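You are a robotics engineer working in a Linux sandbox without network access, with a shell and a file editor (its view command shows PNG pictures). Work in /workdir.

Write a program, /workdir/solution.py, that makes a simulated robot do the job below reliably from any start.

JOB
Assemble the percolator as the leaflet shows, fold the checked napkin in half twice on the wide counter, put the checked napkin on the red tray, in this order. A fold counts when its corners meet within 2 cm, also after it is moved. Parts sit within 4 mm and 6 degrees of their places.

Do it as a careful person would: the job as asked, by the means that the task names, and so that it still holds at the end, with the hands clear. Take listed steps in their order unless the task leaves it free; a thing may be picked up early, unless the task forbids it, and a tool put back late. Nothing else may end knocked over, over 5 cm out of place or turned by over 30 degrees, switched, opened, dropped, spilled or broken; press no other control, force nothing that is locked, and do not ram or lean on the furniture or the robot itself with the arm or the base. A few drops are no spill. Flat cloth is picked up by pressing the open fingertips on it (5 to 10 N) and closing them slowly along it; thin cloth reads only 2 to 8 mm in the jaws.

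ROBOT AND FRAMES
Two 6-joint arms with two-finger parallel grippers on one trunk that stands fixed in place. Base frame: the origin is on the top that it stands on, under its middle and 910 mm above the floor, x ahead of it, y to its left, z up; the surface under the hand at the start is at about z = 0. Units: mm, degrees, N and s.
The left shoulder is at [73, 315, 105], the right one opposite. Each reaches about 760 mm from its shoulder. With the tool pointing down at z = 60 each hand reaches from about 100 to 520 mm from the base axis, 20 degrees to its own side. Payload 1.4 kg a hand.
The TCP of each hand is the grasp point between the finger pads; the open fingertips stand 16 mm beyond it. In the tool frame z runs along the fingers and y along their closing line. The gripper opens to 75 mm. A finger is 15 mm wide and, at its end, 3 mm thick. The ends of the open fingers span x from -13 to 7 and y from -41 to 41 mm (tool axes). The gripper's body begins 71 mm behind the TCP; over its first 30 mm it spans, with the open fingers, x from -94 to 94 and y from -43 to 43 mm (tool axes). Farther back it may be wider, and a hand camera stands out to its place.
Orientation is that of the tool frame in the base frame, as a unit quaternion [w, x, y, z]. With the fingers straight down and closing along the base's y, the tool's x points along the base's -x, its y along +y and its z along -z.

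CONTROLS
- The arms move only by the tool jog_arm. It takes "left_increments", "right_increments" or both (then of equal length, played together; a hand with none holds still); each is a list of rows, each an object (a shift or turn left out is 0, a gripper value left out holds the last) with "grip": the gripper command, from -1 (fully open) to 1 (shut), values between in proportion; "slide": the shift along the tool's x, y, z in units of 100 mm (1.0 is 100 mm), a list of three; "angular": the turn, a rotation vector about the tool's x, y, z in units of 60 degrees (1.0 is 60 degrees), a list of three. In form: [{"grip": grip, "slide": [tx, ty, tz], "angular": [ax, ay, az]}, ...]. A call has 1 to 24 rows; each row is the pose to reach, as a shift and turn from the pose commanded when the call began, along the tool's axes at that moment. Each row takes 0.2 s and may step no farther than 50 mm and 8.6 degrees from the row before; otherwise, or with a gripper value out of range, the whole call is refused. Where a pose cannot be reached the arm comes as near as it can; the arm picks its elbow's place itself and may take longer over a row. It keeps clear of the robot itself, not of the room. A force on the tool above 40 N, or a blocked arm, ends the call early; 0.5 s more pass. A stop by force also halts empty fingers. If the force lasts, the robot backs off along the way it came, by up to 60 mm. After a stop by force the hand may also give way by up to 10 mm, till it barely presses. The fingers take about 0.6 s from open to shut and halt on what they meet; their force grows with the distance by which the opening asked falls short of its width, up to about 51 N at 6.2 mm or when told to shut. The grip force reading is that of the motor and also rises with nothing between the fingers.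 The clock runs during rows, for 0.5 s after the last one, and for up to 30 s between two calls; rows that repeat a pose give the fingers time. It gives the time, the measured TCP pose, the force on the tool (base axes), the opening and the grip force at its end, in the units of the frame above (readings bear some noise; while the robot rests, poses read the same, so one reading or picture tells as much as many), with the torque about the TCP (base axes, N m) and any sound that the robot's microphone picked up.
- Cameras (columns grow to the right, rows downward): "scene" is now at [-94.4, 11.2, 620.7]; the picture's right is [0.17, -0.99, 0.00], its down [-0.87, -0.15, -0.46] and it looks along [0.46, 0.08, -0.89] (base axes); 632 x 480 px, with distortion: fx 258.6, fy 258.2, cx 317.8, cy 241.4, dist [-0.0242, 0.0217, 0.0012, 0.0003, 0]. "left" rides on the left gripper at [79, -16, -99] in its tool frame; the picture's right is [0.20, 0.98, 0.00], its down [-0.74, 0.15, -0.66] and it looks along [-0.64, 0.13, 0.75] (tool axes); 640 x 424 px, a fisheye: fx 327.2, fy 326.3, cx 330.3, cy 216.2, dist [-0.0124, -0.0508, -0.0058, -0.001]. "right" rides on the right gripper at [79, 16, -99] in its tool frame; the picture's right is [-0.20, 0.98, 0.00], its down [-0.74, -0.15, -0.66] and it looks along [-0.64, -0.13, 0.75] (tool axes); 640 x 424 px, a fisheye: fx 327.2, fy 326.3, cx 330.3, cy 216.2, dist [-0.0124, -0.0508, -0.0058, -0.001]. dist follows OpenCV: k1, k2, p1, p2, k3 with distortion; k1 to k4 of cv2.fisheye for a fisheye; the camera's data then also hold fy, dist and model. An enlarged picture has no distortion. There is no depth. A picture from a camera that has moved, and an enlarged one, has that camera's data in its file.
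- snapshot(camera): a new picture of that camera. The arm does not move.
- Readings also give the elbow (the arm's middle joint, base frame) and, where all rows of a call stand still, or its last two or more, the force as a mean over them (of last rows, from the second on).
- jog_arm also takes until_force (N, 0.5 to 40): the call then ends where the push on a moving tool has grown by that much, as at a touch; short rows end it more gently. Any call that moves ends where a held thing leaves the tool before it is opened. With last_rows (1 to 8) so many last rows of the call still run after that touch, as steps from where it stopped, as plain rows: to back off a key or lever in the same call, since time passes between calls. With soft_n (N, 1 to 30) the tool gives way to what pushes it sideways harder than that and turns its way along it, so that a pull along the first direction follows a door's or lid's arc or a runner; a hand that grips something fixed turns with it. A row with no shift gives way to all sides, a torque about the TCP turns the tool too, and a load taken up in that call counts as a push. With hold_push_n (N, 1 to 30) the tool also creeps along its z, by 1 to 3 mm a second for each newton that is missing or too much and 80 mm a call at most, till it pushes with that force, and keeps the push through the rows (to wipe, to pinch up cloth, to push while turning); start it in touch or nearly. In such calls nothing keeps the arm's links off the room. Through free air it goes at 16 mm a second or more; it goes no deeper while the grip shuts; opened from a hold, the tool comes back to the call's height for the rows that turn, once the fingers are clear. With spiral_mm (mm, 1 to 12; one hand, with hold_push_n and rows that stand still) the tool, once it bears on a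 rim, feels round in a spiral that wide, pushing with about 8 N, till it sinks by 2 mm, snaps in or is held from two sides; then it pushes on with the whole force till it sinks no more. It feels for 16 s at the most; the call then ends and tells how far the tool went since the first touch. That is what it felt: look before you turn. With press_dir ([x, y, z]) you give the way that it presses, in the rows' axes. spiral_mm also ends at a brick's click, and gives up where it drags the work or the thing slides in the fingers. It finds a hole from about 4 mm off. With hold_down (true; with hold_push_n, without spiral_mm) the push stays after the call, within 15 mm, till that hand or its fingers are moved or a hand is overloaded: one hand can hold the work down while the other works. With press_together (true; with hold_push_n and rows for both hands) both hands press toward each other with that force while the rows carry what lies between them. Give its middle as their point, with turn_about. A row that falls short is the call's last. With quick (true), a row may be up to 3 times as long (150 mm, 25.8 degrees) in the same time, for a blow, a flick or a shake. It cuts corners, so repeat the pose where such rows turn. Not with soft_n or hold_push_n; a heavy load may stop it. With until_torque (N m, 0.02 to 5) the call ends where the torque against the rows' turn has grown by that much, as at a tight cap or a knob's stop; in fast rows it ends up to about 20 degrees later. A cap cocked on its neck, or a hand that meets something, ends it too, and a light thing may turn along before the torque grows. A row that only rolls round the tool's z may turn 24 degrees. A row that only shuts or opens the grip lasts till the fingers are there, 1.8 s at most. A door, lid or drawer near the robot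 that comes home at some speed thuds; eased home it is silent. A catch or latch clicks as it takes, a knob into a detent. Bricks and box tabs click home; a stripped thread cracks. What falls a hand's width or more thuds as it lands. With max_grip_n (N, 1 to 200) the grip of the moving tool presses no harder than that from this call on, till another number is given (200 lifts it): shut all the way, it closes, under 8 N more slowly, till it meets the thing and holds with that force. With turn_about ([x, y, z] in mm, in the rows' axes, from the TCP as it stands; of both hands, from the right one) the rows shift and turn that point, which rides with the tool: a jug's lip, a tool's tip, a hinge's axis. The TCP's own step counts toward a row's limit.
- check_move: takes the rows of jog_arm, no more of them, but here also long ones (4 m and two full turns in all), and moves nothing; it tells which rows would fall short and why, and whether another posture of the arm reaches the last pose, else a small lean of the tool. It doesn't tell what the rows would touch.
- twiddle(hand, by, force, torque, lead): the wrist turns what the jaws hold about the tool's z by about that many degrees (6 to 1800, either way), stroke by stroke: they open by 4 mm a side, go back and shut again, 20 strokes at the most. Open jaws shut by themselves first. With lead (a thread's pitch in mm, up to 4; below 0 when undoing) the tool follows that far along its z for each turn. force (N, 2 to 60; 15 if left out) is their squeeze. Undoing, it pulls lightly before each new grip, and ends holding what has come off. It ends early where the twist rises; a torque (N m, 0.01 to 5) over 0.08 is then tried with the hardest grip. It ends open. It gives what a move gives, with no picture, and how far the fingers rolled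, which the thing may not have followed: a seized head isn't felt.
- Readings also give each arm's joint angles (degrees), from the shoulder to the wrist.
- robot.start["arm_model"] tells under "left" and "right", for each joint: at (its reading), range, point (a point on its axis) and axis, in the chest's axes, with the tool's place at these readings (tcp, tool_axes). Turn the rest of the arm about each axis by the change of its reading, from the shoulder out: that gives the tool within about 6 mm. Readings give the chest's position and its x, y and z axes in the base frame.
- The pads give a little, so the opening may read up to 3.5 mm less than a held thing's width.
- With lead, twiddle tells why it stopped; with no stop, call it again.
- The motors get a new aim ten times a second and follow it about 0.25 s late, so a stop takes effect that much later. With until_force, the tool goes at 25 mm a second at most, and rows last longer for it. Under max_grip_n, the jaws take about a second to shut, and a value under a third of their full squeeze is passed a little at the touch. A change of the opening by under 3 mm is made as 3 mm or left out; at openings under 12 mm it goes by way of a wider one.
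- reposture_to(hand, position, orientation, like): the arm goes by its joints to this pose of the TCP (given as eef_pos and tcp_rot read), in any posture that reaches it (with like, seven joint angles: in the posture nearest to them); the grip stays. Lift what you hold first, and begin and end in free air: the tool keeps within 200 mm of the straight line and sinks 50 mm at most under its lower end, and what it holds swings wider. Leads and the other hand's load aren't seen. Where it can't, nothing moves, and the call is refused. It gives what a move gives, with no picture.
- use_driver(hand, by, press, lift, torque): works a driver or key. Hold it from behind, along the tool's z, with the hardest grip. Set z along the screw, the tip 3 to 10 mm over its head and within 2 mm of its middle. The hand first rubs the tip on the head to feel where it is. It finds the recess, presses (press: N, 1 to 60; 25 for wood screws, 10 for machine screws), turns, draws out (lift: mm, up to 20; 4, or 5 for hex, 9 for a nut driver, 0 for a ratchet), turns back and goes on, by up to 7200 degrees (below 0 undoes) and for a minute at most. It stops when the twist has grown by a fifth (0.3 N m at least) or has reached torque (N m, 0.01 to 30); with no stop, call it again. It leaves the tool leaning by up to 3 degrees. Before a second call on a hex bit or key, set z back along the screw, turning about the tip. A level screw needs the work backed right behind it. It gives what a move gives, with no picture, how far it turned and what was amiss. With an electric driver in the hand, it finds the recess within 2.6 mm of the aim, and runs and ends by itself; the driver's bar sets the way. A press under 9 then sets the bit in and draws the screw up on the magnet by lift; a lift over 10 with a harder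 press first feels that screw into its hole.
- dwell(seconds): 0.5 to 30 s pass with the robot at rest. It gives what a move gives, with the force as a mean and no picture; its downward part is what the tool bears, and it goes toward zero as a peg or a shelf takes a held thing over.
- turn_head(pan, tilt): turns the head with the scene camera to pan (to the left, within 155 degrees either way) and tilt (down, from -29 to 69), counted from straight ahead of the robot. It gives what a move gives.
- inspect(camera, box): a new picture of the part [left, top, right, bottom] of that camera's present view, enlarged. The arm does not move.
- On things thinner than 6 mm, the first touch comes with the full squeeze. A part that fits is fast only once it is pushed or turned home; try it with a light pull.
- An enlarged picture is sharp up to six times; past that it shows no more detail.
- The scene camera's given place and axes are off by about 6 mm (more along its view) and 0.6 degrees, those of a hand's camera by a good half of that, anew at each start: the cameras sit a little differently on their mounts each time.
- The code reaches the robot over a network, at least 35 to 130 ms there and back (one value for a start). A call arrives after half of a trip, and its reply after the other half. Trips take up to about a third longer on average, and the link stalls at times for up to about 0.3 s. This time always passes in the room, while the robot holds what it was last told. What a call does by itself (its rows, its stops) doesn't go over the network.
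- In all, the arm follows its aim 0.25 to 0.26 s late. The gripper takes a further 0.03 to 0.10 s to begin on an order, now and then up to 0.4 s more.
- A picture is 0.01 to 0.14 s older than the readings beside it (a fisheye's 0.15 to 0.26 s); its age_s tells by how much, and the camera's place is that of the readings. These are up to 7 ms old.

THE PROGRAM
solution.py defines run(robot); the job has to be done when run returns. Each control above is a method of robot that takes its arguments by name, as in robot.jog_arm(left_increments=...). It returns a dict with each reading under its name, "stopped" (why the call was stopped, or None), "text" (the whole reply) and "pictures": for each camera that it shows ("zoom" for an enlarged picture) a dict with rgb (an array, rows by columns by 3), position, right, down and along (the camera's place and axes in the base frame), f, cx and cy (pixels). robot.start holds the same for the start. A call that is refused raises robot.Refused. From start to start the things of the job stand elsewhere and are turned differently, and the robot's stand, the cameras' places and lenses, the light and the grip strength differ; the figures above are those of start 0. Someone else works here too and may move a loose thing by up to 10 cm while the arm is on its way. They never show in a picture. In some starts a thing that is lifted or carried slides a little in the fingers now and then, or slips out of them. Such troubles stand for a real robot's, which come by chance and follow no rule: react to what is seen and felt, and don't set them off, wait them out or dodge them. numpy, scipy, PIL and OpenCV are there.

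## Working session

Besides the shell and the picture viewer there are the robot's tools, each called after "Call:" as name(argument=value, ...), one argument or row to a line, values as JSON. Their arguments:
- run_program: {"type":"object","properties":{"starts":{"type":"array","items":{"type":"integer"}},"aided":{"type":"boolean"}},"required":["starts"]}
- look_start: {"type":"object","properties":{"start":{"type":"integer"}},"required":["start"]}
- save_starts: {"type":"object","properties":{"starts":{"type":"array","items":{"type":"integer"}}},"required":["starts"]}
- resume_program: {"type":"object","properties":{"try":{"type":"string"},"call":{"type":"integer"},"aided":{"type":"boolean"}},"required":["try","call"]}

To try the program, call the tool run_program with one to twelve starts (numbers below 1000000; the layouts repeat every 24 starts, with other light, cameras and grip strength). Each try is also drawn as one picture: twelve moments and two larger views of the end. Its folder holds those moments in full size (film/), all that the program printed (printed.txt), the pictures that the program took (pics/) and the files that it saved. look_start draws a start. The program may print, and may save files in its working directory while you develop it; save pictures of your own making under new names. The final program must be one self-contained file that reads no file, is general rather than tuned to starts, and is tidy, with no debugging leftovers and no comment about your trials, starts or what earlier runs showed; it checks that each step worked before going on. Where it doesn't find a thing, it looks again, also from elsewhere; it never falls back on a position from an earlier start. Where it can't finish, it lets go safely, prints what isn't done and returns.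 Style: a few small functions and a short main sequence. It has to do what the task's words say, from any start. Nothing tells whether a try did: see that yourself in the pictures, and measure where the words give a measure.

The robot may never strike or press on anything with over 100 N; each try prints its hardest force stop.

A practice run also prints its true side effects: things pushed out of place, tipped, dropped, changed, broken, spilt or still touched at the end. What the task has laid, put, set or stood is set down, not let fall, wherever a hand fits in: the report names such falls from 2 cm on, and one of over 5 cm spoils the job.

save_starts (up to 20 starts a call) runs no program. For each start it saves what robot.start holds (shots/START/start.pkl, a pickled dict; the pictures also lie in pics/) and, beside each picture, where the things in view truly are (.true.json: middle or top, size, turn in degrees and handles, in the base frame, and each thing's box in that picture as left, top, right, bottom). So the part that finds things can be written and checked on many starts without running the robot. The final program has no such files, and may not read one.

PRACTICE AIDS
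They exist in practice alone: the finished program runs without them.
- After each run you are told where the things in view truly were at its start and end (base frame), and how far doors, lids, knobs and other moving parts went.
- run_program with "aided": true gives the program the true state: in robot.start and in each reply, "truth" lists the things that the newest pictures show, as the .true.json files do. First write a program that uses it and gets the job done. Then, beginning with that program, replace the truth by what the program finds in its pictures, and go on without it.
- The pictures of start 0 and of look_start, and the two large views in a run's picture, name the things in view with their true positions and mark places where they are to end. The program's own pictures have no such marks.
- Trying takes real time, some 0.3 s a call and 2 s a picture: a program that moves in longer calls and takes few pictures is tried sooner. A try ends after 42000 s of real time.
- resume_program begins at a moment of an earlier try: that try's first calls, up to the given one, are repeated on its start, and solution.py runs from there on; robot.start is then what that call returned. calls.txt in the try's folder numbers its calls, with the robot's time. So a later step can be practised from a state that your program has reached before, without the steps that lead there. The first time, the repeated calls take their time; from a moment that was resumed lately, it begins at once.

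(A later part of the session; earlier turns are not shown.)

```bash
cd /workdir && wc -l dev/src/*.py && cat dev/src/f_folding.py dev/src/z_main.py
```

```text
  192 dev/src/a_geometry.py
  272 dev/src/b_robot.py
  168 dev/src/c_parts.py
  245 dev/src/d_assembly.py
  116 dev/src/e_cloth_vision.py
  217 dev/src/f_folding.py
  125 dev/src/g_delivery.py
   24 dev/src/z_main.py
 1359 total
# ---------------------------------------------------------------- handling the napkin

PRESS, OPENING = 9, 60  # the force of the fingertips on the cloth, and the opening that a pinch begins with
LEVEL = -1  # the tilt at which both fingers bear about alike once they press
LANDING = 275  # x of the fingertips when they have laid a fold down
ON_CLOTH = lattice(range(-30, 46, 5), [LEVEL], [0])
IN_AIR = lattice(range(-30, 51, 5), range(-30, 51, 10), [0])


def slanted(arm, p, forward, lean, tilt, skew):
    """The pose with the tips at p that closes along `forward`, leans towards the other hand and tilts forward."""
    return tilted(tips_at(p, heading(forward) - 90 * arm.sign + skew, lean), forward, tilt)


def plan_hands(points, forward, wishes, stances, posts):
    """For both hands, the stances (lean, tilt, skew) nearest to the wished ones that leave them room; and that room."""
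    rooms, bodies, costs = [], [], []
    for arm, p in points.items():
        room, body = zip(*(arm.clearance(slanted(arm, p, forward, *stance), posts) for stance in stances))
        rooms.append(np.array(room))
        bodies.append(np.array(body))
        costs.append(np.sum(((stances - wishes[arm]) / [20, 15, 12]) ** 2, 1) + 0.5 * np.maximum(15 - rooms[-1], 0))
    a, b = bodies[0][:, None, :, None], bodies[1][:, None]
    apart = np.min(norm(a[..., :3] - b[..., :3]) - a[..., 3] - b[..., 3], (2, 3)) - 40
    i, j = np.unravel_index(np.argmin(costs[0][:, None] + costs[1] + 0.5 * np.maximum(30 - apart, 0)), apart.shape)
    return dict(zip(points, stances[[i, j]])), min(rooms[0][i], rooms[1][j], apart[i, j])


def motion(centre, move, angle):
    """A level motion that turns things about the centre and shifts them."""
    return rigid(about_z(angle), centre + move) @ rigid(p=-centre)


class Napkin:
    """Where the napkin lies, and the ways of sliding it."""

    def __init__(self, rig):
        self.rig = rig
        self.posts = self.seen = self.rim = self.corners = None

    def look(self, near=None):
        """Find the napkin, on the counter's right part or near a given place, and what stands round it."""
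        self.seen = overview(self.rig, COUNTER if near is None else plane(near - 200, near + 200, 1, 2))
        self.rim = silhouette(self.seen)
        self.corners = corners_of(self.rim)
        self.C = report(self)  # dbg

    @property
    def middle(self):
        return self.corners.mean(0)

    @property
    def forward(self):
        near_left, near_right, far_right, far_left = self.corners
        return unit(far_left - near_left + far_right - near_right)

    @property
    def sides(self):
        """The napkin's lengths away from the robot and across."""
        edges = norm(self.corners - np.roll(self.corners, 1, 0))
        return np.array([edges[::2].mean(), edges[1::2].mean()])

    def edge(self, p, way):
        """The point where the napkin ends, going that way from p."""
        offsets = self.rim - p
        reach = offsets[np.abs(offsets @ np.cross(way, UP)) < 25] @ way
        return p + way * np.median(reach[reach > 0])

    def check(self, arms, sigma):
        if not all(calibrate(arm, self.seen, sigma) for arm in arms):
            raise Trouble('the napkin is not where it was seen')

    def approach(self, arm, p, yaws, motions, width):
        """Press the open fingers on the cloth at p, in the pose that leaves the hand most room during the motions."""
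        rig, poses = self.rig, [tips_at(p, yaw, lean) for yaw in yaws for lean in (0, -15, 15, -30, 30)]
        rooms = [min(arm.clearance(M @ T, self.posts)[0] for M in [rigid(p=UP * 30), *motions]) for T in poses]
        best = np.argmax(np.minimum(rooms, 20) - [60 * T[2, 2] - 0.02 * arm.solve(T)[1] for T in poses])
        say('  approach', arm.side, p[:2], yaws[best // 5], best % 5, rooms[best])  # dbg
        if rooms[best] < -10:
            raise Trouble('there is no room for the hand')
        rig.go({arm: arm.swing(arm.raised(poses[best], 210))}, width=width)
        rig.go({arm: arm.raised(poses[best], 110)})
        self.check([arm], 3)
        rig.go({arm: arm.raised(poses[best], 55)}, step=25)
        rig.settle({arm: shift(poses[best], UP * 22)}, 2, step=25)
        rig.push(arm, PRESS, 10)

    def slide(self, arm, p, motions, yaws=np.arange(0, 360, 15)):
        """Press on the cloth at p and take it through the motions; its layers keep their places on each other."""
        self.approach(arm, p, yaws, [np.eye(4), *motions[::-3]], 75)
        arm.log = []  # dbg
        first = arm.pose
        for M in [*motions, motions[-1]]:
            self.rig.level([arm], PRESS)
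            step = motion(arm.tip, (apply(M @ first, TIP) - arm.tip) * FLAT, np.degrees(gap(arm.pose, M @ first)[5]))
            self.rig.go({arm: step @ arm.pose}, 12, 5, hold_push_n=PRESS, press_dir=downward(arm), hold_down=True)
        say('  slid', (gap(first, arm.pose) * [1, 1, 1, 57, 57, 57])[[0, 1, 5]].round(), len(arm.log))  # dbg
        self.rig.go({arm: shift(arm.pose, UP * 45)}, step=15)
        self.rig.rise(arm, 200)


class Folding:
    """Folds the napkin by pinching it up along its middle with both hands and laying it down doubled."""

    def __init__(self, napkin):
        self.rig, self.napkin = napkin.rig, napkin

    def grips(self, insets, ahead):
        """The points near the middle of the left and right edge at which the hands pinch."""
        napkin = self.napkin
        across = unit([1, -1, -1, 1] @ napkin.corners)
        middle = napkin.middle + napkin.forward * ahead
        return {arm: napkin.edge(middle, across * arm.sign) - across * arm.sign * inset
                for arm, inset in zip(self.rig.arms, insets)}

    def route(self, grips, forward, stances, steps):
        """The hands' poses at each step (ahead, height, tilt) from the grip points, each planned from the one before."""
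        paths = {arm: [] for arm in grips}
        for ahead, height, tilt in steps:
            points = {arm: p + forward * ahead + UP * height for arm, p in grips.items()}
            wishes = {arm: (stances[arm][0], tilt, 0) for arm in grips}
            stances, room = plan_hands(points, forward, wishes, IN_AIR, self.napkin.posts)
            if room < 8: say('  tight', ahead, height, *stances.values(), room)  # dbg
            for arm in grips:
                paths[arm].append(slanted(arm, points[arm], forward, *stances[arm]))
        return paths

    def descend(self, grips, stances, opening):
        """Bring the open hands just over the grip points, checking on the way that they see the napkin where it was."""
        rig, forward = self.rig, self.napkin.forward
        paths = self.route(grips, forward, stances, [(0, 80, 0), (0, 130, 0), (0, 240, 30)])
        low = {arm: slanted(arm, grips[arm], forward, *stances[arm]) for arm in grips}
        rig.go({arm: arm.swing(path[2]) for arm, path in paths.items()}, width=75)
        rig.go({arm: path[1] for arm, path in paths.items()})
        for arm in grips:
            if not arm.mount.any():
                arm.find_mount()
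        self.napkin.check(grips, 0.5)
        rig.go({arm: [paths[arm][0], shift(low[arm], UP * 30)] for arm in grips}, step=25, width=opening)
        self.napkin.check(grips, 0.5)
        rig.settle({arm: shift(T, UP * 10) for arm, T in low.items()}, 1.2, step=25)
        return low

    def pinch(self, opening, press_till):
        """Press the fingertips on the cloth, gather a ridge between them, and shut them on it."""
        rig, arms = self.rig, self.rig.arms
        for arm in arms:
            arm.log = []  # dbg
            rig.push(arm, PRESS, 8, hold_down=True)
        for width in range(opening - 12, max(press_till, 12) - 1, -12):
            rig.level(arms, PRESS)
            for arm in arms: arm.log.append(0)  # dbg
            rig.jog(dict.fromkeys(arms, [jog_row(np.eye(4), width + more) for more in (8, 4, 0, 0)]),
                    hold_push_n=PRESS, press_dir=downward(*arms), hold_down=True)
        say('level', *[str(a.log).replace(',', '') for a in arms]); [close(a, 'o') for a in arms]  # dbg
        if press_till:
            for arm in arms:
                rig.push(arm, 1, 10)
        options = {} if press_till else dict(hold_push_n=PRESS, press_dir=downward(*arms))
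        while not rig.jog(dict.fromkeys(arms, [jog_row(np.eye(4), 0)] * 3), **options):
            pass
        say('pinch', *[arm.width for arm in arms])  # dbg
        if min(arm.width for arm in arms) < 1:
            raise Trouble('the fingers catch no cloth')

    def let_go(self, way):
        """Raise the upper fingers of the tilted hands off the crease, and draw the lower ones out from under it."""
        rig = self.rig
        opened = {arm: shift(arm.pose, -18 * arm.pose[:3, 1] * np.sign(arm.pose[:3, 1] @ way)) for arm in rig.arms}
        rig.go(opened, step=8, width=38)
        rig.go({arm: [shift(T, way * 25 + UP * 10), arm.raised(shift(T, way * 35), 55), arm.raised(T, 170)]
                for arm, T in opened.items()}, step=15)

    def landing(self):
        """The place between the pot and the microwave where a fold is laid down."""
        pot, (wall, radius, _) = self.napkin.posts[0][0], self.napkin.posts[-1]
        return np.array([LANDING, min((pot[1] - 44 + wall[1] + radius) / 2, -150), 0])

    def fold(self, insets, ahead, opening, press_till, way=-1, stretch=8):
        rig, napkin = self.rig, self.napkin
        grips, forward, hang = self.grips(insets, ahead), napkin.forward, napkin.sides[0] / 2 - 10
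        stances, room = plan_hands(grips, forward, dict.fromkeys(grips, (0, LEVEL, 0)), ON_CLOTH, napkin.posts)
        say('stances', *stances.values(), room)  # dbg
        low = self.descend(grips, stances, opening)
        self.pinch(opening, press_till)
        apart = {arm: np.cross(UP, forward) * arm.sign * stretch / 2 for arm in grips}
        grips = {arm: p + apart[arm] for arm, p in grips.items()}
        rig.go({arm: shift(T, UP * 55 + apart[arm]) for arm, T in low.items()}, step=15)
        tent(napkin)  # dbg
        rig.go(self.route(grips, forward, stances, [(0, 70, 0), (0, 110, 10), (0, hang + 20, 20 - 10 * way)]), step=15)
        half = norm(np.subtract(*grips.values())) / 2
        ends = {arm: self.landing() + [115 * (way > 0), arm.sign * half, 0] for arm in grips}
        steps = [(hang + 45, hang + 20, 40), (hang + 25, hang, 40), (hang - 20, hang - 20, 40), (hang - 60, hang - 52, 40), (10, 20, 45), (0, 13, 45)]
        if way > 0:
            steps = [(-hang - 30, hang + 20, 10), (-hang - 15, hang, 0), (25 - hang, hang - 20, 0), (62 - hang, hang - 52, -10), (-10, 20, -30), (0, 13, -30)]
        paths = self.route(ends, towards(0), stances, steps)
        rig.go({arm: path[0] for arm, path in paths.items()}, step=15)
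        hung(napkin)  # dbg
        rig.go({arm: path[1:] for arm, path in paths.items()}, step=15)
        laid(napkin)  # dbg
        self.let_go(towards(0) * way)

    def turn(self):
        """Turn the doubled napkin to the left till its long sides point away from the robot."""
        napkin = self.napkin
        for _ in range(5):
            length, width = napkin.sides
            angle, move = 96 * (length < width) - heading(napkin.forward), self.landing() + [45, 0, 0] - napkin.middle
            say('turn', angle, move)  # dbg
            if abs(angle) < 10 and norm(move) < 40:
                return
            napkin.slide(self.rig.right, napkin.middle,
                         [motion(napkin.middle, move * f, angle * f) for f in np.linspace(0.1, 1, 10)], np.array([0, 180]) - angle + 90)
            napkin.look()
        raise Trouble('the napkin does not turn')


# ---------------------------------------------------------------- the job

def run(robot):
    robot = Log(robot)  # dbg
    rig = Rig(robot)
    napkin = Napkin(rig)
    folding = Folding(napkin)
    try:
        warm_up(rig)
        Assembly(rig).run()
        keep(rig)  # dbg
        napkin.look()
        napkin.posts = obstacles(rig)
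        rig.on_cloth = True
        folding.fold((16, 16), 0, 50, 26)
        napkin.look()
        folding.turn()
        keep(rig)  # dbg
        folding.fold((42, 26), 10, 50, 26)
        napkin.look()
        keep(rig)  # dbg
        Delivery(napkin).run()
    except Trouble as trouble:
        QUIET[0] = 0; say('FAILED', trouble)
```

View /workdir/pics/m.png

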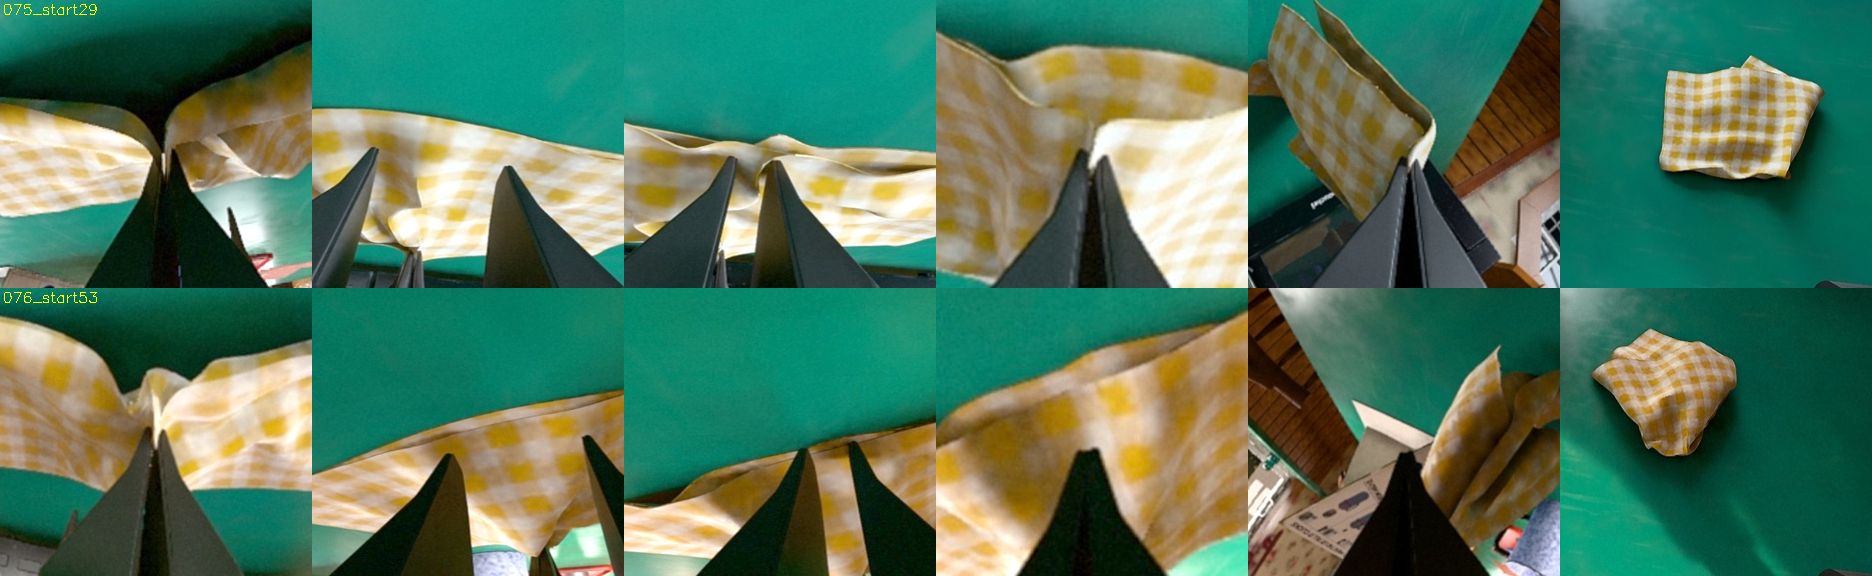

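```bash
cd /workdir && cat dev/src/a_geometry.py dev/src/b_robot.py
```

```text
"""Assemble the percolator, fold the checked napkin twice and lay it on the red tray."""
import os, pickle  # dbg
import re
from collections import namedtuple
from contextlib import suppress

import cv2
import numpy as np
from scipy.ndimage import grey_erosion, uniform_filter1d
from scipy.spatial.transform import Rotation

UP = np.array([0.0, 0.0, 1.0])
FLAT = np.array([1.0, 1.0, 0.0])


class Trouble(Exception):
    """A step went wrong in a way that may be worth another attempt."""


def attempt(step, *arguments, tries):
    """Do a step, beginning it anew after trouble."""
    for left in reversed(range(tries)):
        try:
            return step(*arguments)
        except Trouble as trouble:
            say('TROUBLE', step.__name__, trouble)  # dbg
            if not left:
                raise
            print(f'Trying again: {trouble}')


QUIET = [0]  # dbg
def say(*a):  # dbg
    with np.printoptions(precision=1, suppress=True, linewidth=200), open('asm.txt' if QUIET[0] else 'out.txt', 'a') as f:  # dbg
        print(' '.join(' '.join(f'{x:.2f}' if isinstance(x, (float, np.floating)) else str(x) for x in a).split()), file=f)  # dbg
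# ---------------------------------------------------------------- geometry

def rigid(R=np.eye(3), p=(0, 0, 0)):
    T = np.eye(4)
    T[:3, :3], T[:3, 3] = R, p
    return T


def inv(T):
    return rigid(T[:3, :3].T, -T[:3, :3].T @ T[:3, 3])


def apply(T, points):
    return np.asarray(points, float) @ T[:3, :3].T + T[:3, 3]


def rotvec(v):
    return Rotation.from_rotvec(v).as_matrix()


def turn_of(R):
    return Rotation.from_matrix(R).as_rotvec()


def about_z(degrees):
    return rotvec(UP * np.radians(degrees))


def norm(v):
    return np.linalg.norm(v, axis=-1)


def unit(v):
    return np.asarray(v, float) / np.linalg.norm(v)


def heading(v):
    return np.degrees(np.arctan2(v[1], v[0]))


def towards(degrees):
    return about_z(degrees)[:, 0]


def at_height(p, z):
    return np.array([p[0], p[1], z], float)


def shift(T, d):
    return rigid(T[:3, :3], T[:3, 3] + d)


def gap(A, B):
    """Shift and turn (base axes) that lead from pose A to pose B."""
    return np.r_[B[:3, 3] - A[:3, 3], turn_of(B[:3, :3] @ A[:3, :3].T)]


def nudge(T, d):
    return rigid(rotvec(d[3:]) @ T[:3, :3], T[:3, 3] + d[:3])


def line(A, B, step):
    d = gap(A, B)
    n = int(norm(d[:3]) / step) + 1
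    return [nudge(A, d * (i + 1) / n) for i in range(n)]


def circle(centre, radius, n=24):
    a = np.linspace(0, 2 * np.pi, n, endpoint=False)
    return np.asarray(centre, float) + radius * np.c_[np.cos(a), np.sin(a), 0 * a]


def lattice(*axes):
    return np.array(np.meshgrid(*axes, indexing='ij'), float).reshape(len(axes), -1).T


def plane(lo, hi, z, res):
    x, y = np.meshgrid(np.arange(lo[0], hi[0], res), np.arange(lo[1], hi[1], res), indexing='ij')
    return np.dstack([x, y, 0 * x + z])


TIP = np.array([-3.0, 0.0, 16.0])  # between the fingertips, in the tool frame


def tips_at(p, yaw, lean=0):
    """Tool pose with the fingertips at p, pointing down but leaning towards yaw."""
    R = Rotation.from_euler('ZY', [yaw, 180 - lean], degrees=True).as_matrix()
    return rigid(R, np.asarray(p, float) - R @ TIP)


def tilted(T, way, degrees):
    """The tool pose T, turned about its fingertips so that it points more that way."""
    R = rotvec(np.cross(way, UP) * np.radians(degrees)) @ T[:3, :3]
    return rigid(R, apply(T, TIP) - R @ TIP)


# ---------------------------------------------------------------- pictures

def sample(image, uv):
    """The image's values at the pixels uv; NaN outside it."""
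    uv = np.asarray(uv, np.float32)
    return cv2.remap(image, uv[..., 0], uv[..., 1], cv2.INTER_LINEAR,
                     borderMode=cv2.BORDER_CONSTANT, borderValue=(np.nan,) * 4)


def blur(image, sigma):
    return cv2.GaussianBlur(image.astype(np.float32), (0, 0), sigma)


class View:
    """A picture with its camera, and a mask of what is hidden by the hand or its load."""

    def __init__(self, picture):
        self.rgb = picture['rgb'].astype(np.float32)
        self.hidden = np.zeros(self.rgb.shape[:2], np.uint8)
        self.f = np.array([picture['f'], picture.get('fy', picture['f'])])
        self.centre = np.array([picture['cx'], picture['cy']])
        self.model, self.k = picture.get('model'), picture.get('dist')
        axes = np.array([picture['right'], picture['down'], picture['along']]).T
        self.pose = rigid(Rotation.from_matrix(axes).as_matrix(), picture['position'])

    @property
    def eye(self):
        return self.pose[:3, 3]

    def pixels(self, points):
        c, k = (np.asarray(points, float) - self.eye) @ self.pose[:3, :3], self.k
        if self.model == 'fisheye':
            r = np.hypot(c[..., 0], c[..., 1]) + 1e-9
            t = np.arctan2(r, c[..., 2])
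            xy = c[..., :2] * (t * np.polyval([*k[::-1], 1], np.minimum(t, 1.3) ** 2) / r)[..., None]
        else:
            xy = c[..., :2] / np.maximum(c[..., 2:], 1e-3)
            if self.model == 'radial':
                r2 = np.sum(xy * xy, -1, keepdims=True)
                p = np.array([k[3], k[2]])
                xy = xy * (np.polyval([k[4], k[1], k[0], 1], r2) + 2 * (xy @ p)[..., None]) + p * r2
        return xy * self.f + self.centre

    def box(self, points):
        """The part of the picture that holds these points."""
        uv, size = self.pixels(points), np.array(self.rgb.shape[1::-1])
        lo = np.clip(uv.min(0), 0, size - 60)
        return [int(u) for u in (*lo, *np.clip(uv.max(0), lo + 60, size))]

    def hide(self, points):
        hull = cv2.convexHull(np.clip(self.pixels(points), -3000, 3000).astype(np.int32))
        cv2.fillConvexPoly(self.hidden, hull, 1)

    def top_down(self, grid):
        """The colours at the points of a level grid; NaN where they aren't seen."""
        image = sample(np.where(self.hidden[..., None] > 0, np.float32('nan'), self.rgb), self.pixels(grid))
        d = grid - self.eye
        image[(-d[..., 2] < 0.25 * norm(d)) | (d @ self.pose[:3, 2] < 0.45 * norm(d))] = np.nan
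        return image


# ---------------------------------------------------------------- the robot

JOINTS = [0, 1, 3, 4, 5, 6]  # the joints that move
DRIFT = np.diag(np.r_[np.full(6, np.radians(0.15)), 2, 2, 2] ** 2)
FINGER = np.array([(x, y, z) for z, xs, ys in ((17.5, (7, -9), (-1, 3.5)), (-45, (8, -60), (-1.5, 20)))
                   for x in xs for y in ys])
FINGER_OUTLINES = [  # (y, z) of the open fingers' edges as the left camera sees them against the tool's plane x = 0
    np.array([(-53.9, -23.2), (-46.9, -4.7), (-44.4, 10.3), (-42.4, 23.3), (-40.9, 24.1),
              (-39.4, 23.3), (-36.7, 10.3), (-34.9, -4.7), (-33.7, -23.2)]),
    np.array([(27, -23.2), (30.7, -4.7), (35, 11.5), (41, 22.8), (43.2, 24.8),
              (44.7, 23.5), (46.7, 11.5), (49.7, -4.7), (57, -21.2)])]
HAND_BALLS = np.array([(-15, 22, -25, 24), (-15, -22, -25, 24), (-25, 30, -85, 30), (-25, -30, -85, 30),
                       (-44, 0, -125, 42), (30, 0, -120, 15), (80, 0, -114, 32)], float)


def read_pose(reply, side):
    w, x, y, z = reply[side + '_tcp_rot']
    return rigid(Rotation.from_quat([x, y, z, w]).as_matrix(), reply[side + '_eef_pos'])


class Arm:
    """One arm. Its true pose is the read one with joint offsets and a shift that are learnt from pictures."""

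    def __init__(self, rig, side):
        start = rig.robot.start
        model, chest = start['arm_model'][side], np.array(start['chest position'])
        self.rig, self.side, self.sign = rig, side, 1 if side == 'left' else -1
        self.zero, self.limits = np.radians(model['at'])[JOINTS], np.radians(model['range'])[JOINTS]
        self.points = np.array(model['point'])[JOINTS] + chest
        self.axes = np.array([unit(model['axis'][j]) for j in JOINTS])
        self.tool = rigid(Rotation.from_matrix(np.array(model['tool_axes']).T).as_matrix(), model['tcp'] + chest)
        self.base = self.points[0] * FLAT
        self.log = []  # dbg
        self.lens = View(start['pictures'][side])
        self.camera = inv(read_pose(start, side)) @ self.lens.pose
        self.offsets, self.bias, self.mount = np.zeros(6), np.zeros(3), np.zeros(3)
        self.cov = np.diag(np.r_[np.radians([1.5, 2, 2, 4, 3, 4]), 8, 8, 3] ** 2)

    def chain(self, q):
        """The tool's pose, its Jacobian and the joints' places at the angles q."""
        T, axes, points = np.eye(4), [], []
        for axis, point, angle in zip(self.axes, self.points, q - self.zero):
            axes.append(T[:3, :3] @ axis)
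            points.append(apply(T, point))
            R = rotvec(axis * angle)
            T = T @ rigid(R, point - R @ point)
        T = T @ self.tool
        return T, np.c_[np.cross(axes, T[:3, 3] - points), axes].T, np.array(points)

    def invert(self, T, q):
        weight = np.array([1, 1, 1, 200, 200, 200])
        for _ in range(40):
            now, J, _ = self.chain(q)
            e, J = gap(now, T) * weight, J * weight[:, None]
            if np.abs(e).max() < 0.05:
                break
            dq = np.linalg.solve(J.T @ J + 25 * np.eye(6), J.T @ e)
            q = q + dq * min(1, 0.4 / np.abs(dq).max())
        return q, np.abs(e).max() < 0.5

    def solve(self, T):
        """The joint readings for the true pose T, and the degrees they have to spare."""
        q, found = self.invert(shift(T, -self.bias), np.radians([self.bearing(T[:3, 3]), 25, 80, 70, 90, 0]))
        q = q - self.offsets
        return q, np.degrees(min(*(q - self.limits[:, 0]), *(self.limits[:, 1] - q))) if found else -99

    def update(self, reply):
        self.read, self.width = read_pose(reply, self.side), reply[self.side + '_width']
        self.moment = np.array(reply[self.side + '_moment'])
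        self.q = self.invert(self.read, np.radians(reply[self.side + '_joint angles'])[JOINTS])[0]

    @property
    def pose(self):
        return shift(self.chain(self.q + self.offsets)[0], self.bias)

    @property
    def tip(self):
        return apply(self.pose, TIP)

    def bearing(self, p):
        return heading(p - self.base)

    def raised(self, T, z):
        """The pose T with its tips at the height z, leaning outward by as much more as the joints need."""
        p = at_height(apply(T, TIP), z)
        for angle in np.arange(0, 90, 2):
            pose = tilted(shift(T, p - apply(T, TIP)), towards(self.bearing(p)), angle)
            if self.solve(pose)[1] > 3:
                return pose
        raise Trouble(f'the {self.side} hand cannot reach {np.round(p)}')

    def swing(self, goal):
        """A path to the goal that curves round the arm's base."""
        ends = [(self.bearing(T[:3, 3]), norm((T[:3, 3] - self.base)[:2]), T[2, 3]) for T in (self.pose, goal)]
        first, last = (about_z(-end[0]) @ T[:3, :3] for end, T in zip(ends, (self.pose, goal)))
        turn = turn_of(last @ first.T)
        return [rigid(about_z(a) @ rotvec(turn * i / 4) @ first, self.base + r * towards(a) + UP * z)
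                for i, (a, r, z) in enumerate(np.linspace(*ends, 5))][1:]

    def clearance(self, T, posts=()):
        """The room (mm) between the hand at T and its own arm or the posts (place, radius, top), and the hand as balls."""
        q, spare = self.solve(T)
        shoulder, elbow, *wrist = self.chain(q)[2][1:5]
        balls, radii = np.vstack([apply(T, HAND_BALLS[:, :3]), wrist]), np.r_[HAND_BALLS[:, 3], 45, 42]
        link = elbow - shoulder
        along = np.clip((balls - shoulder) @ link / (link @ link), 0, 1)
        room = [norm(balls - shoulder - along[:, None] * link) - 36]
        for place, radius, top in (*posts, (self.base, 58, 150)):
            room.append(np.hypot(np.maximum(norm((balls - place)[:, :2]) - radius, 0), np.maximum(balls[:, 2] - top, 0)))
        return np.min(room - radii) if spare > 2 else spare - 100, np.c_[balls, radii]

    def sensitivity(self, p):
        """How the place and turn of the hand at the point p depend on the offsets and the shift."""
        T, J, _ = self.chain(self.q + self.offsets)
        J[:3] += np.cross(J[3:].T, p - T[:3, 3]).T
        return np.c_[J, np.eye(6, 3)]

    def learn(self, p, error, sigma):
        """Kalman update with the seen error of the hand's place and turn at the point p."""
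        H, cov = self.sensitivity(p), self.cov + DRIFT
        gain = cov @ H.T @ np.linalg.inv(H @ cov @ H.T + np.diag(sigma) ** 2)
        step = gain @ error
        self.offsets, self.bias, self.cov = self.offsets + step[:6], self.bias + step[6:], cov - gain @ H @ cov

    def learn_height(self, p, z, sigma):
        self.learn(p, [0, 0, z - p[2], 0, 0, 0], [99, 99, sigma, 1, 1, 1])

    def look(self, points=None):
        """A picture of the hand's camera, enlarged on the points if there are any."""
        robot = self.rig.robot
        self.lens.pose = self.pose @ shift(self.camera, self.mount)
        if points is None:
            view = View(robot.snapshot(camera=self.side)['pictures'][self.side])
        else:
            view = View(robot.inspect(camera=self.side, box=self.lens.box(points))['pictures']['zoom'])
        view.pose = self.pose @ shift(inv(self.read) @ view.pose, self.mount)
        for sign in (-1, 1):
            view.hide(apply(self.pose, (FINGER + [0, self.width / 2, 0]) * [1, sign, 1]))
        return view

    def find_mount(self):
        """Work out where the camera sits from where it shows the fully open fingers."""
        view, mirror = self.look(), np.array([1, self.sign, 1])
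        grid = np.roll(plane((-75, -45), (75, 40), 0, 0.25), 1, -1) * mirror
        image = np.sqrt(np.nan_to_num(sample(view.rgb, view.pixels(apply(self.pose, grid)))))
        gy, gz = np.gradient(cv2.GaussianBlur(image, (0, 0), 1.5), axis=(0, 1))
        eye, rows, values = apply(inv(self.pose), view.eye), [], []
        for outline in FINGER_OUTLINES:
            score = 0
            for a, b in zip(outline, outline[1:]):
                t = unit(b - a)
                edge = np.sqrt(norm(gy * t[1] - gz * t[0])) - 0.5 * np.sqrt(norm(gy * t[0] + gz * t[1]))
                for i, j in np.round((np.linspace(a, b, 10)[1:-1] + [75, 45]) * 4).astype(int):
                    score = score + edge[i - 48:i + 49, j - 48:j + 49]
            seen = np.array(np.unravel_index(cv2.GaussianBlur(score, (0, 0), 1).argmax(), score.shape)) / 4 - 12
            ray = unit(np.r_[0, outline[4] + seen] * mirror - eye)
            rows.append(np.eye(3) - np.outer(ray, ray))
            values.append(rows[-1] @ (np.r_[0, outline[4]] * mirror - eye))
        A, b = np.vstack(rows), np.concatenate(values)
        move = np.linalg.solve(A.T @ A + 0.0025 * np.eye(3), A.T @ b)
        say('mount', self.side, move, np.abs(A @ move - b).max())  # dbg
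        if np.abs(A @ move - b).max() > 0.8:
            return False
        self.mount = self.mount + move
        return True


class Rig:
    """Both arms and the scene camera."""

    def __init__(self, robot):
        self.robot, self.clicked, self.on_cloth = robot, False, False
        self.arms = self.left, self.right = Arm(self, 'left'), Arm(self, 'right')
        self.lens = View(robot.start['pictures']['scene'])
        for arm in self.arms:
            arm.update(robot.start)

    def jog(self, rows, **options):
        """Play the rows, and tell whether all of them ran. Cloth that springs off the pads merely ends the call."""
        try:
            reply = self.robot.jog_arm(**{arm.side + '_increments': r for arm, r in rows.items()}, **options)
        except self.robot.Refused as refusal:
            say('REFUSED', str(refusal)[:200])  # dbg
            raise Trouble(str(refusal))
        for arm in self.arms:
            arm.update(reply)
        self.clicked |= bool(re.search('^heard.*(snap|click)', reply['text'], re.MULTILINE))
        notes = [l[:230] for l in reply['text'].split('\n') if 'reach' in l or 'leant' in l or l.startswith('heard')]  # dbg
        if reply['stopped'] or notes: say('NOTE', str(reply['stopped'])[:130], notes)  # dbg
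        if reply['stopped'] and not (self.on_cloth and 'left the tool' in reply['stopped']):
            raise Trouble(reply['stopped'])
        return not reply['stopped']

    def go(self, paths, step=40, turn=8, width=None, **options):
        """Lead the arms together through their true poses, by at most `step` mm and `turn` degrees a row."""
        arms = list(paths)
        origin = now = [arm.read for arm in arms]
        rows, stages = [], list(zip(*(path if isinstance(path, list) else [path] for path in paths.values())))
        for goals in stages:
            gaps = np.array([gap(T, arm.chain(arm.solve(goal)[0])[0]) for arm, T, goal in zip(arms, now, goals)])
            n = int(max(*norm(gaps[:, :3]) / step, *np.degrees(norm(gaps[:, 3:])) / turn)) + 1
            rows += [[nudge(T, d * (i + 1) / n) for T, d in zip(now, gaps)] for i in range(n)]
            now = rows[-1]
        while rows:
            batch = {arm: [jog_row(inv(origin[k]) @ row[k], width) for row in rows[:24]] for k, arm in enumerate(arms)}
            if self.jog(batch, **options):
                origin, rows = rows[:24][-1], rows[24:]
            else:
                passed = np.argmin([norm(gap(arms[0].pose, goals[0])) for goals in stages])
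                return self.go(dict(zip(arms, map(list, zip(*stages[passed:])))), step, turn, width, **options)

    def settle(self, goals, tolerance=1.5, **options):
        """Go to the goals, and make up for what the soft joints fall short by."""
        self.go(goals, **options)
        for _ in range(2):
            short = {arm: T for arm, T in goals.items()
                     if norm(gap(arm.pose, T) * [1, 1, 1, 100, 100, 100]) > tolerance}
            if short:
                self.go(short)

    def jaws(self, arm, *widths):
        self.jog({arm: [jog_row(np.eye(4), width) for width in widths]})

    def push(self, arm, force, rows, **options):
        """Press straight down with that force for so many rows."""
        self.jog({arm: [jog_row(np.eye(4), None)] * rows}, hold_push_n=force, press_dir=downward(arm), **options)

    def level(self, arms, force):
        """Rock the open, pressing hands till the fingertips of each bear about alike."""
        for arm in list(arms) * 8:
            axis = unit(np.cross(arm.pose[:3, 1], UP))
            excess = arm.moment @ axis / max(force * arm.width / 2000, 0.2)
            if abs(excess) > 0.4:
                arm.log.append(round(100 * arm.moment @ axis))  # dbg
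                goal = tilted(arm.pose, np.cross(UP, axis), np.clip(excess * abs(excess), -0.6, 0.6))
                self.jog({arm: [jog_row(inv(arm.pose) @ goal, None)] * 2},
                         hold_push_n=force, press_dir=downward(arm), hold_down=True)

    def touch(self, arm, z, force=3, rows=5):
        """Lower the fingertips on to a surface at the height z, and learn the hand's height from it."""
        self.push(arm, force, rows)
        corners = apply(arm.pose, lattice((-8, 6), (-arm.width / 2, arm.width / 2), [16]))
        say('  touch', arm.side, corners[:, 2].min() - z)  # dbg
        arm.learn_height(corners[corners[:, 2].argmin()], z, 0.3)

    def rise(self, arm, z):
        """Take the hand straight up to the height z, leaning it as far as that needs."""
        if arm.tip[2] < z:
            self.go({arm: [arm.raised(arm.pose, h) for h in np.linspace(arm.tip[2], z, 4)[1:]]}, step=25)

    def park(self):
        """Hold the hands high, out of the scene camera's way."""
        goals = {arm: tips_at(arm.base + [280, 0, 375], 0, 70) for arm in self.arms}
        self.go({arm: arm.swing(T) for arm, T in goals.items() if norm(gap(arm.pose, T)[:3]) > 30}, step=45)

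    def scene(self, xs, ys, zs=(0,)):
        """An enlarged picture of the scene camera that holds this region."""
        return View(self.robot.inspect(camera='scene', box=self.lens.box(lattice(xs, ys, zs)))['pictures']['zoom'])


def downward(*arms):
    """The way down in the tools' axes."""
    return unit(-sum(arm.pose[2, :3] for arm in arms)).tolist()


def jog_row(T, width):
    row = {'slide': (T[:3, 3] / 100).tolist(), 'angular': (np.degrees(turn_of(T[:3, :3])) / 60).tolist()}
    if width is not None:
        row['grip'] = float(1 - 2 * width / 75)
    return row
```

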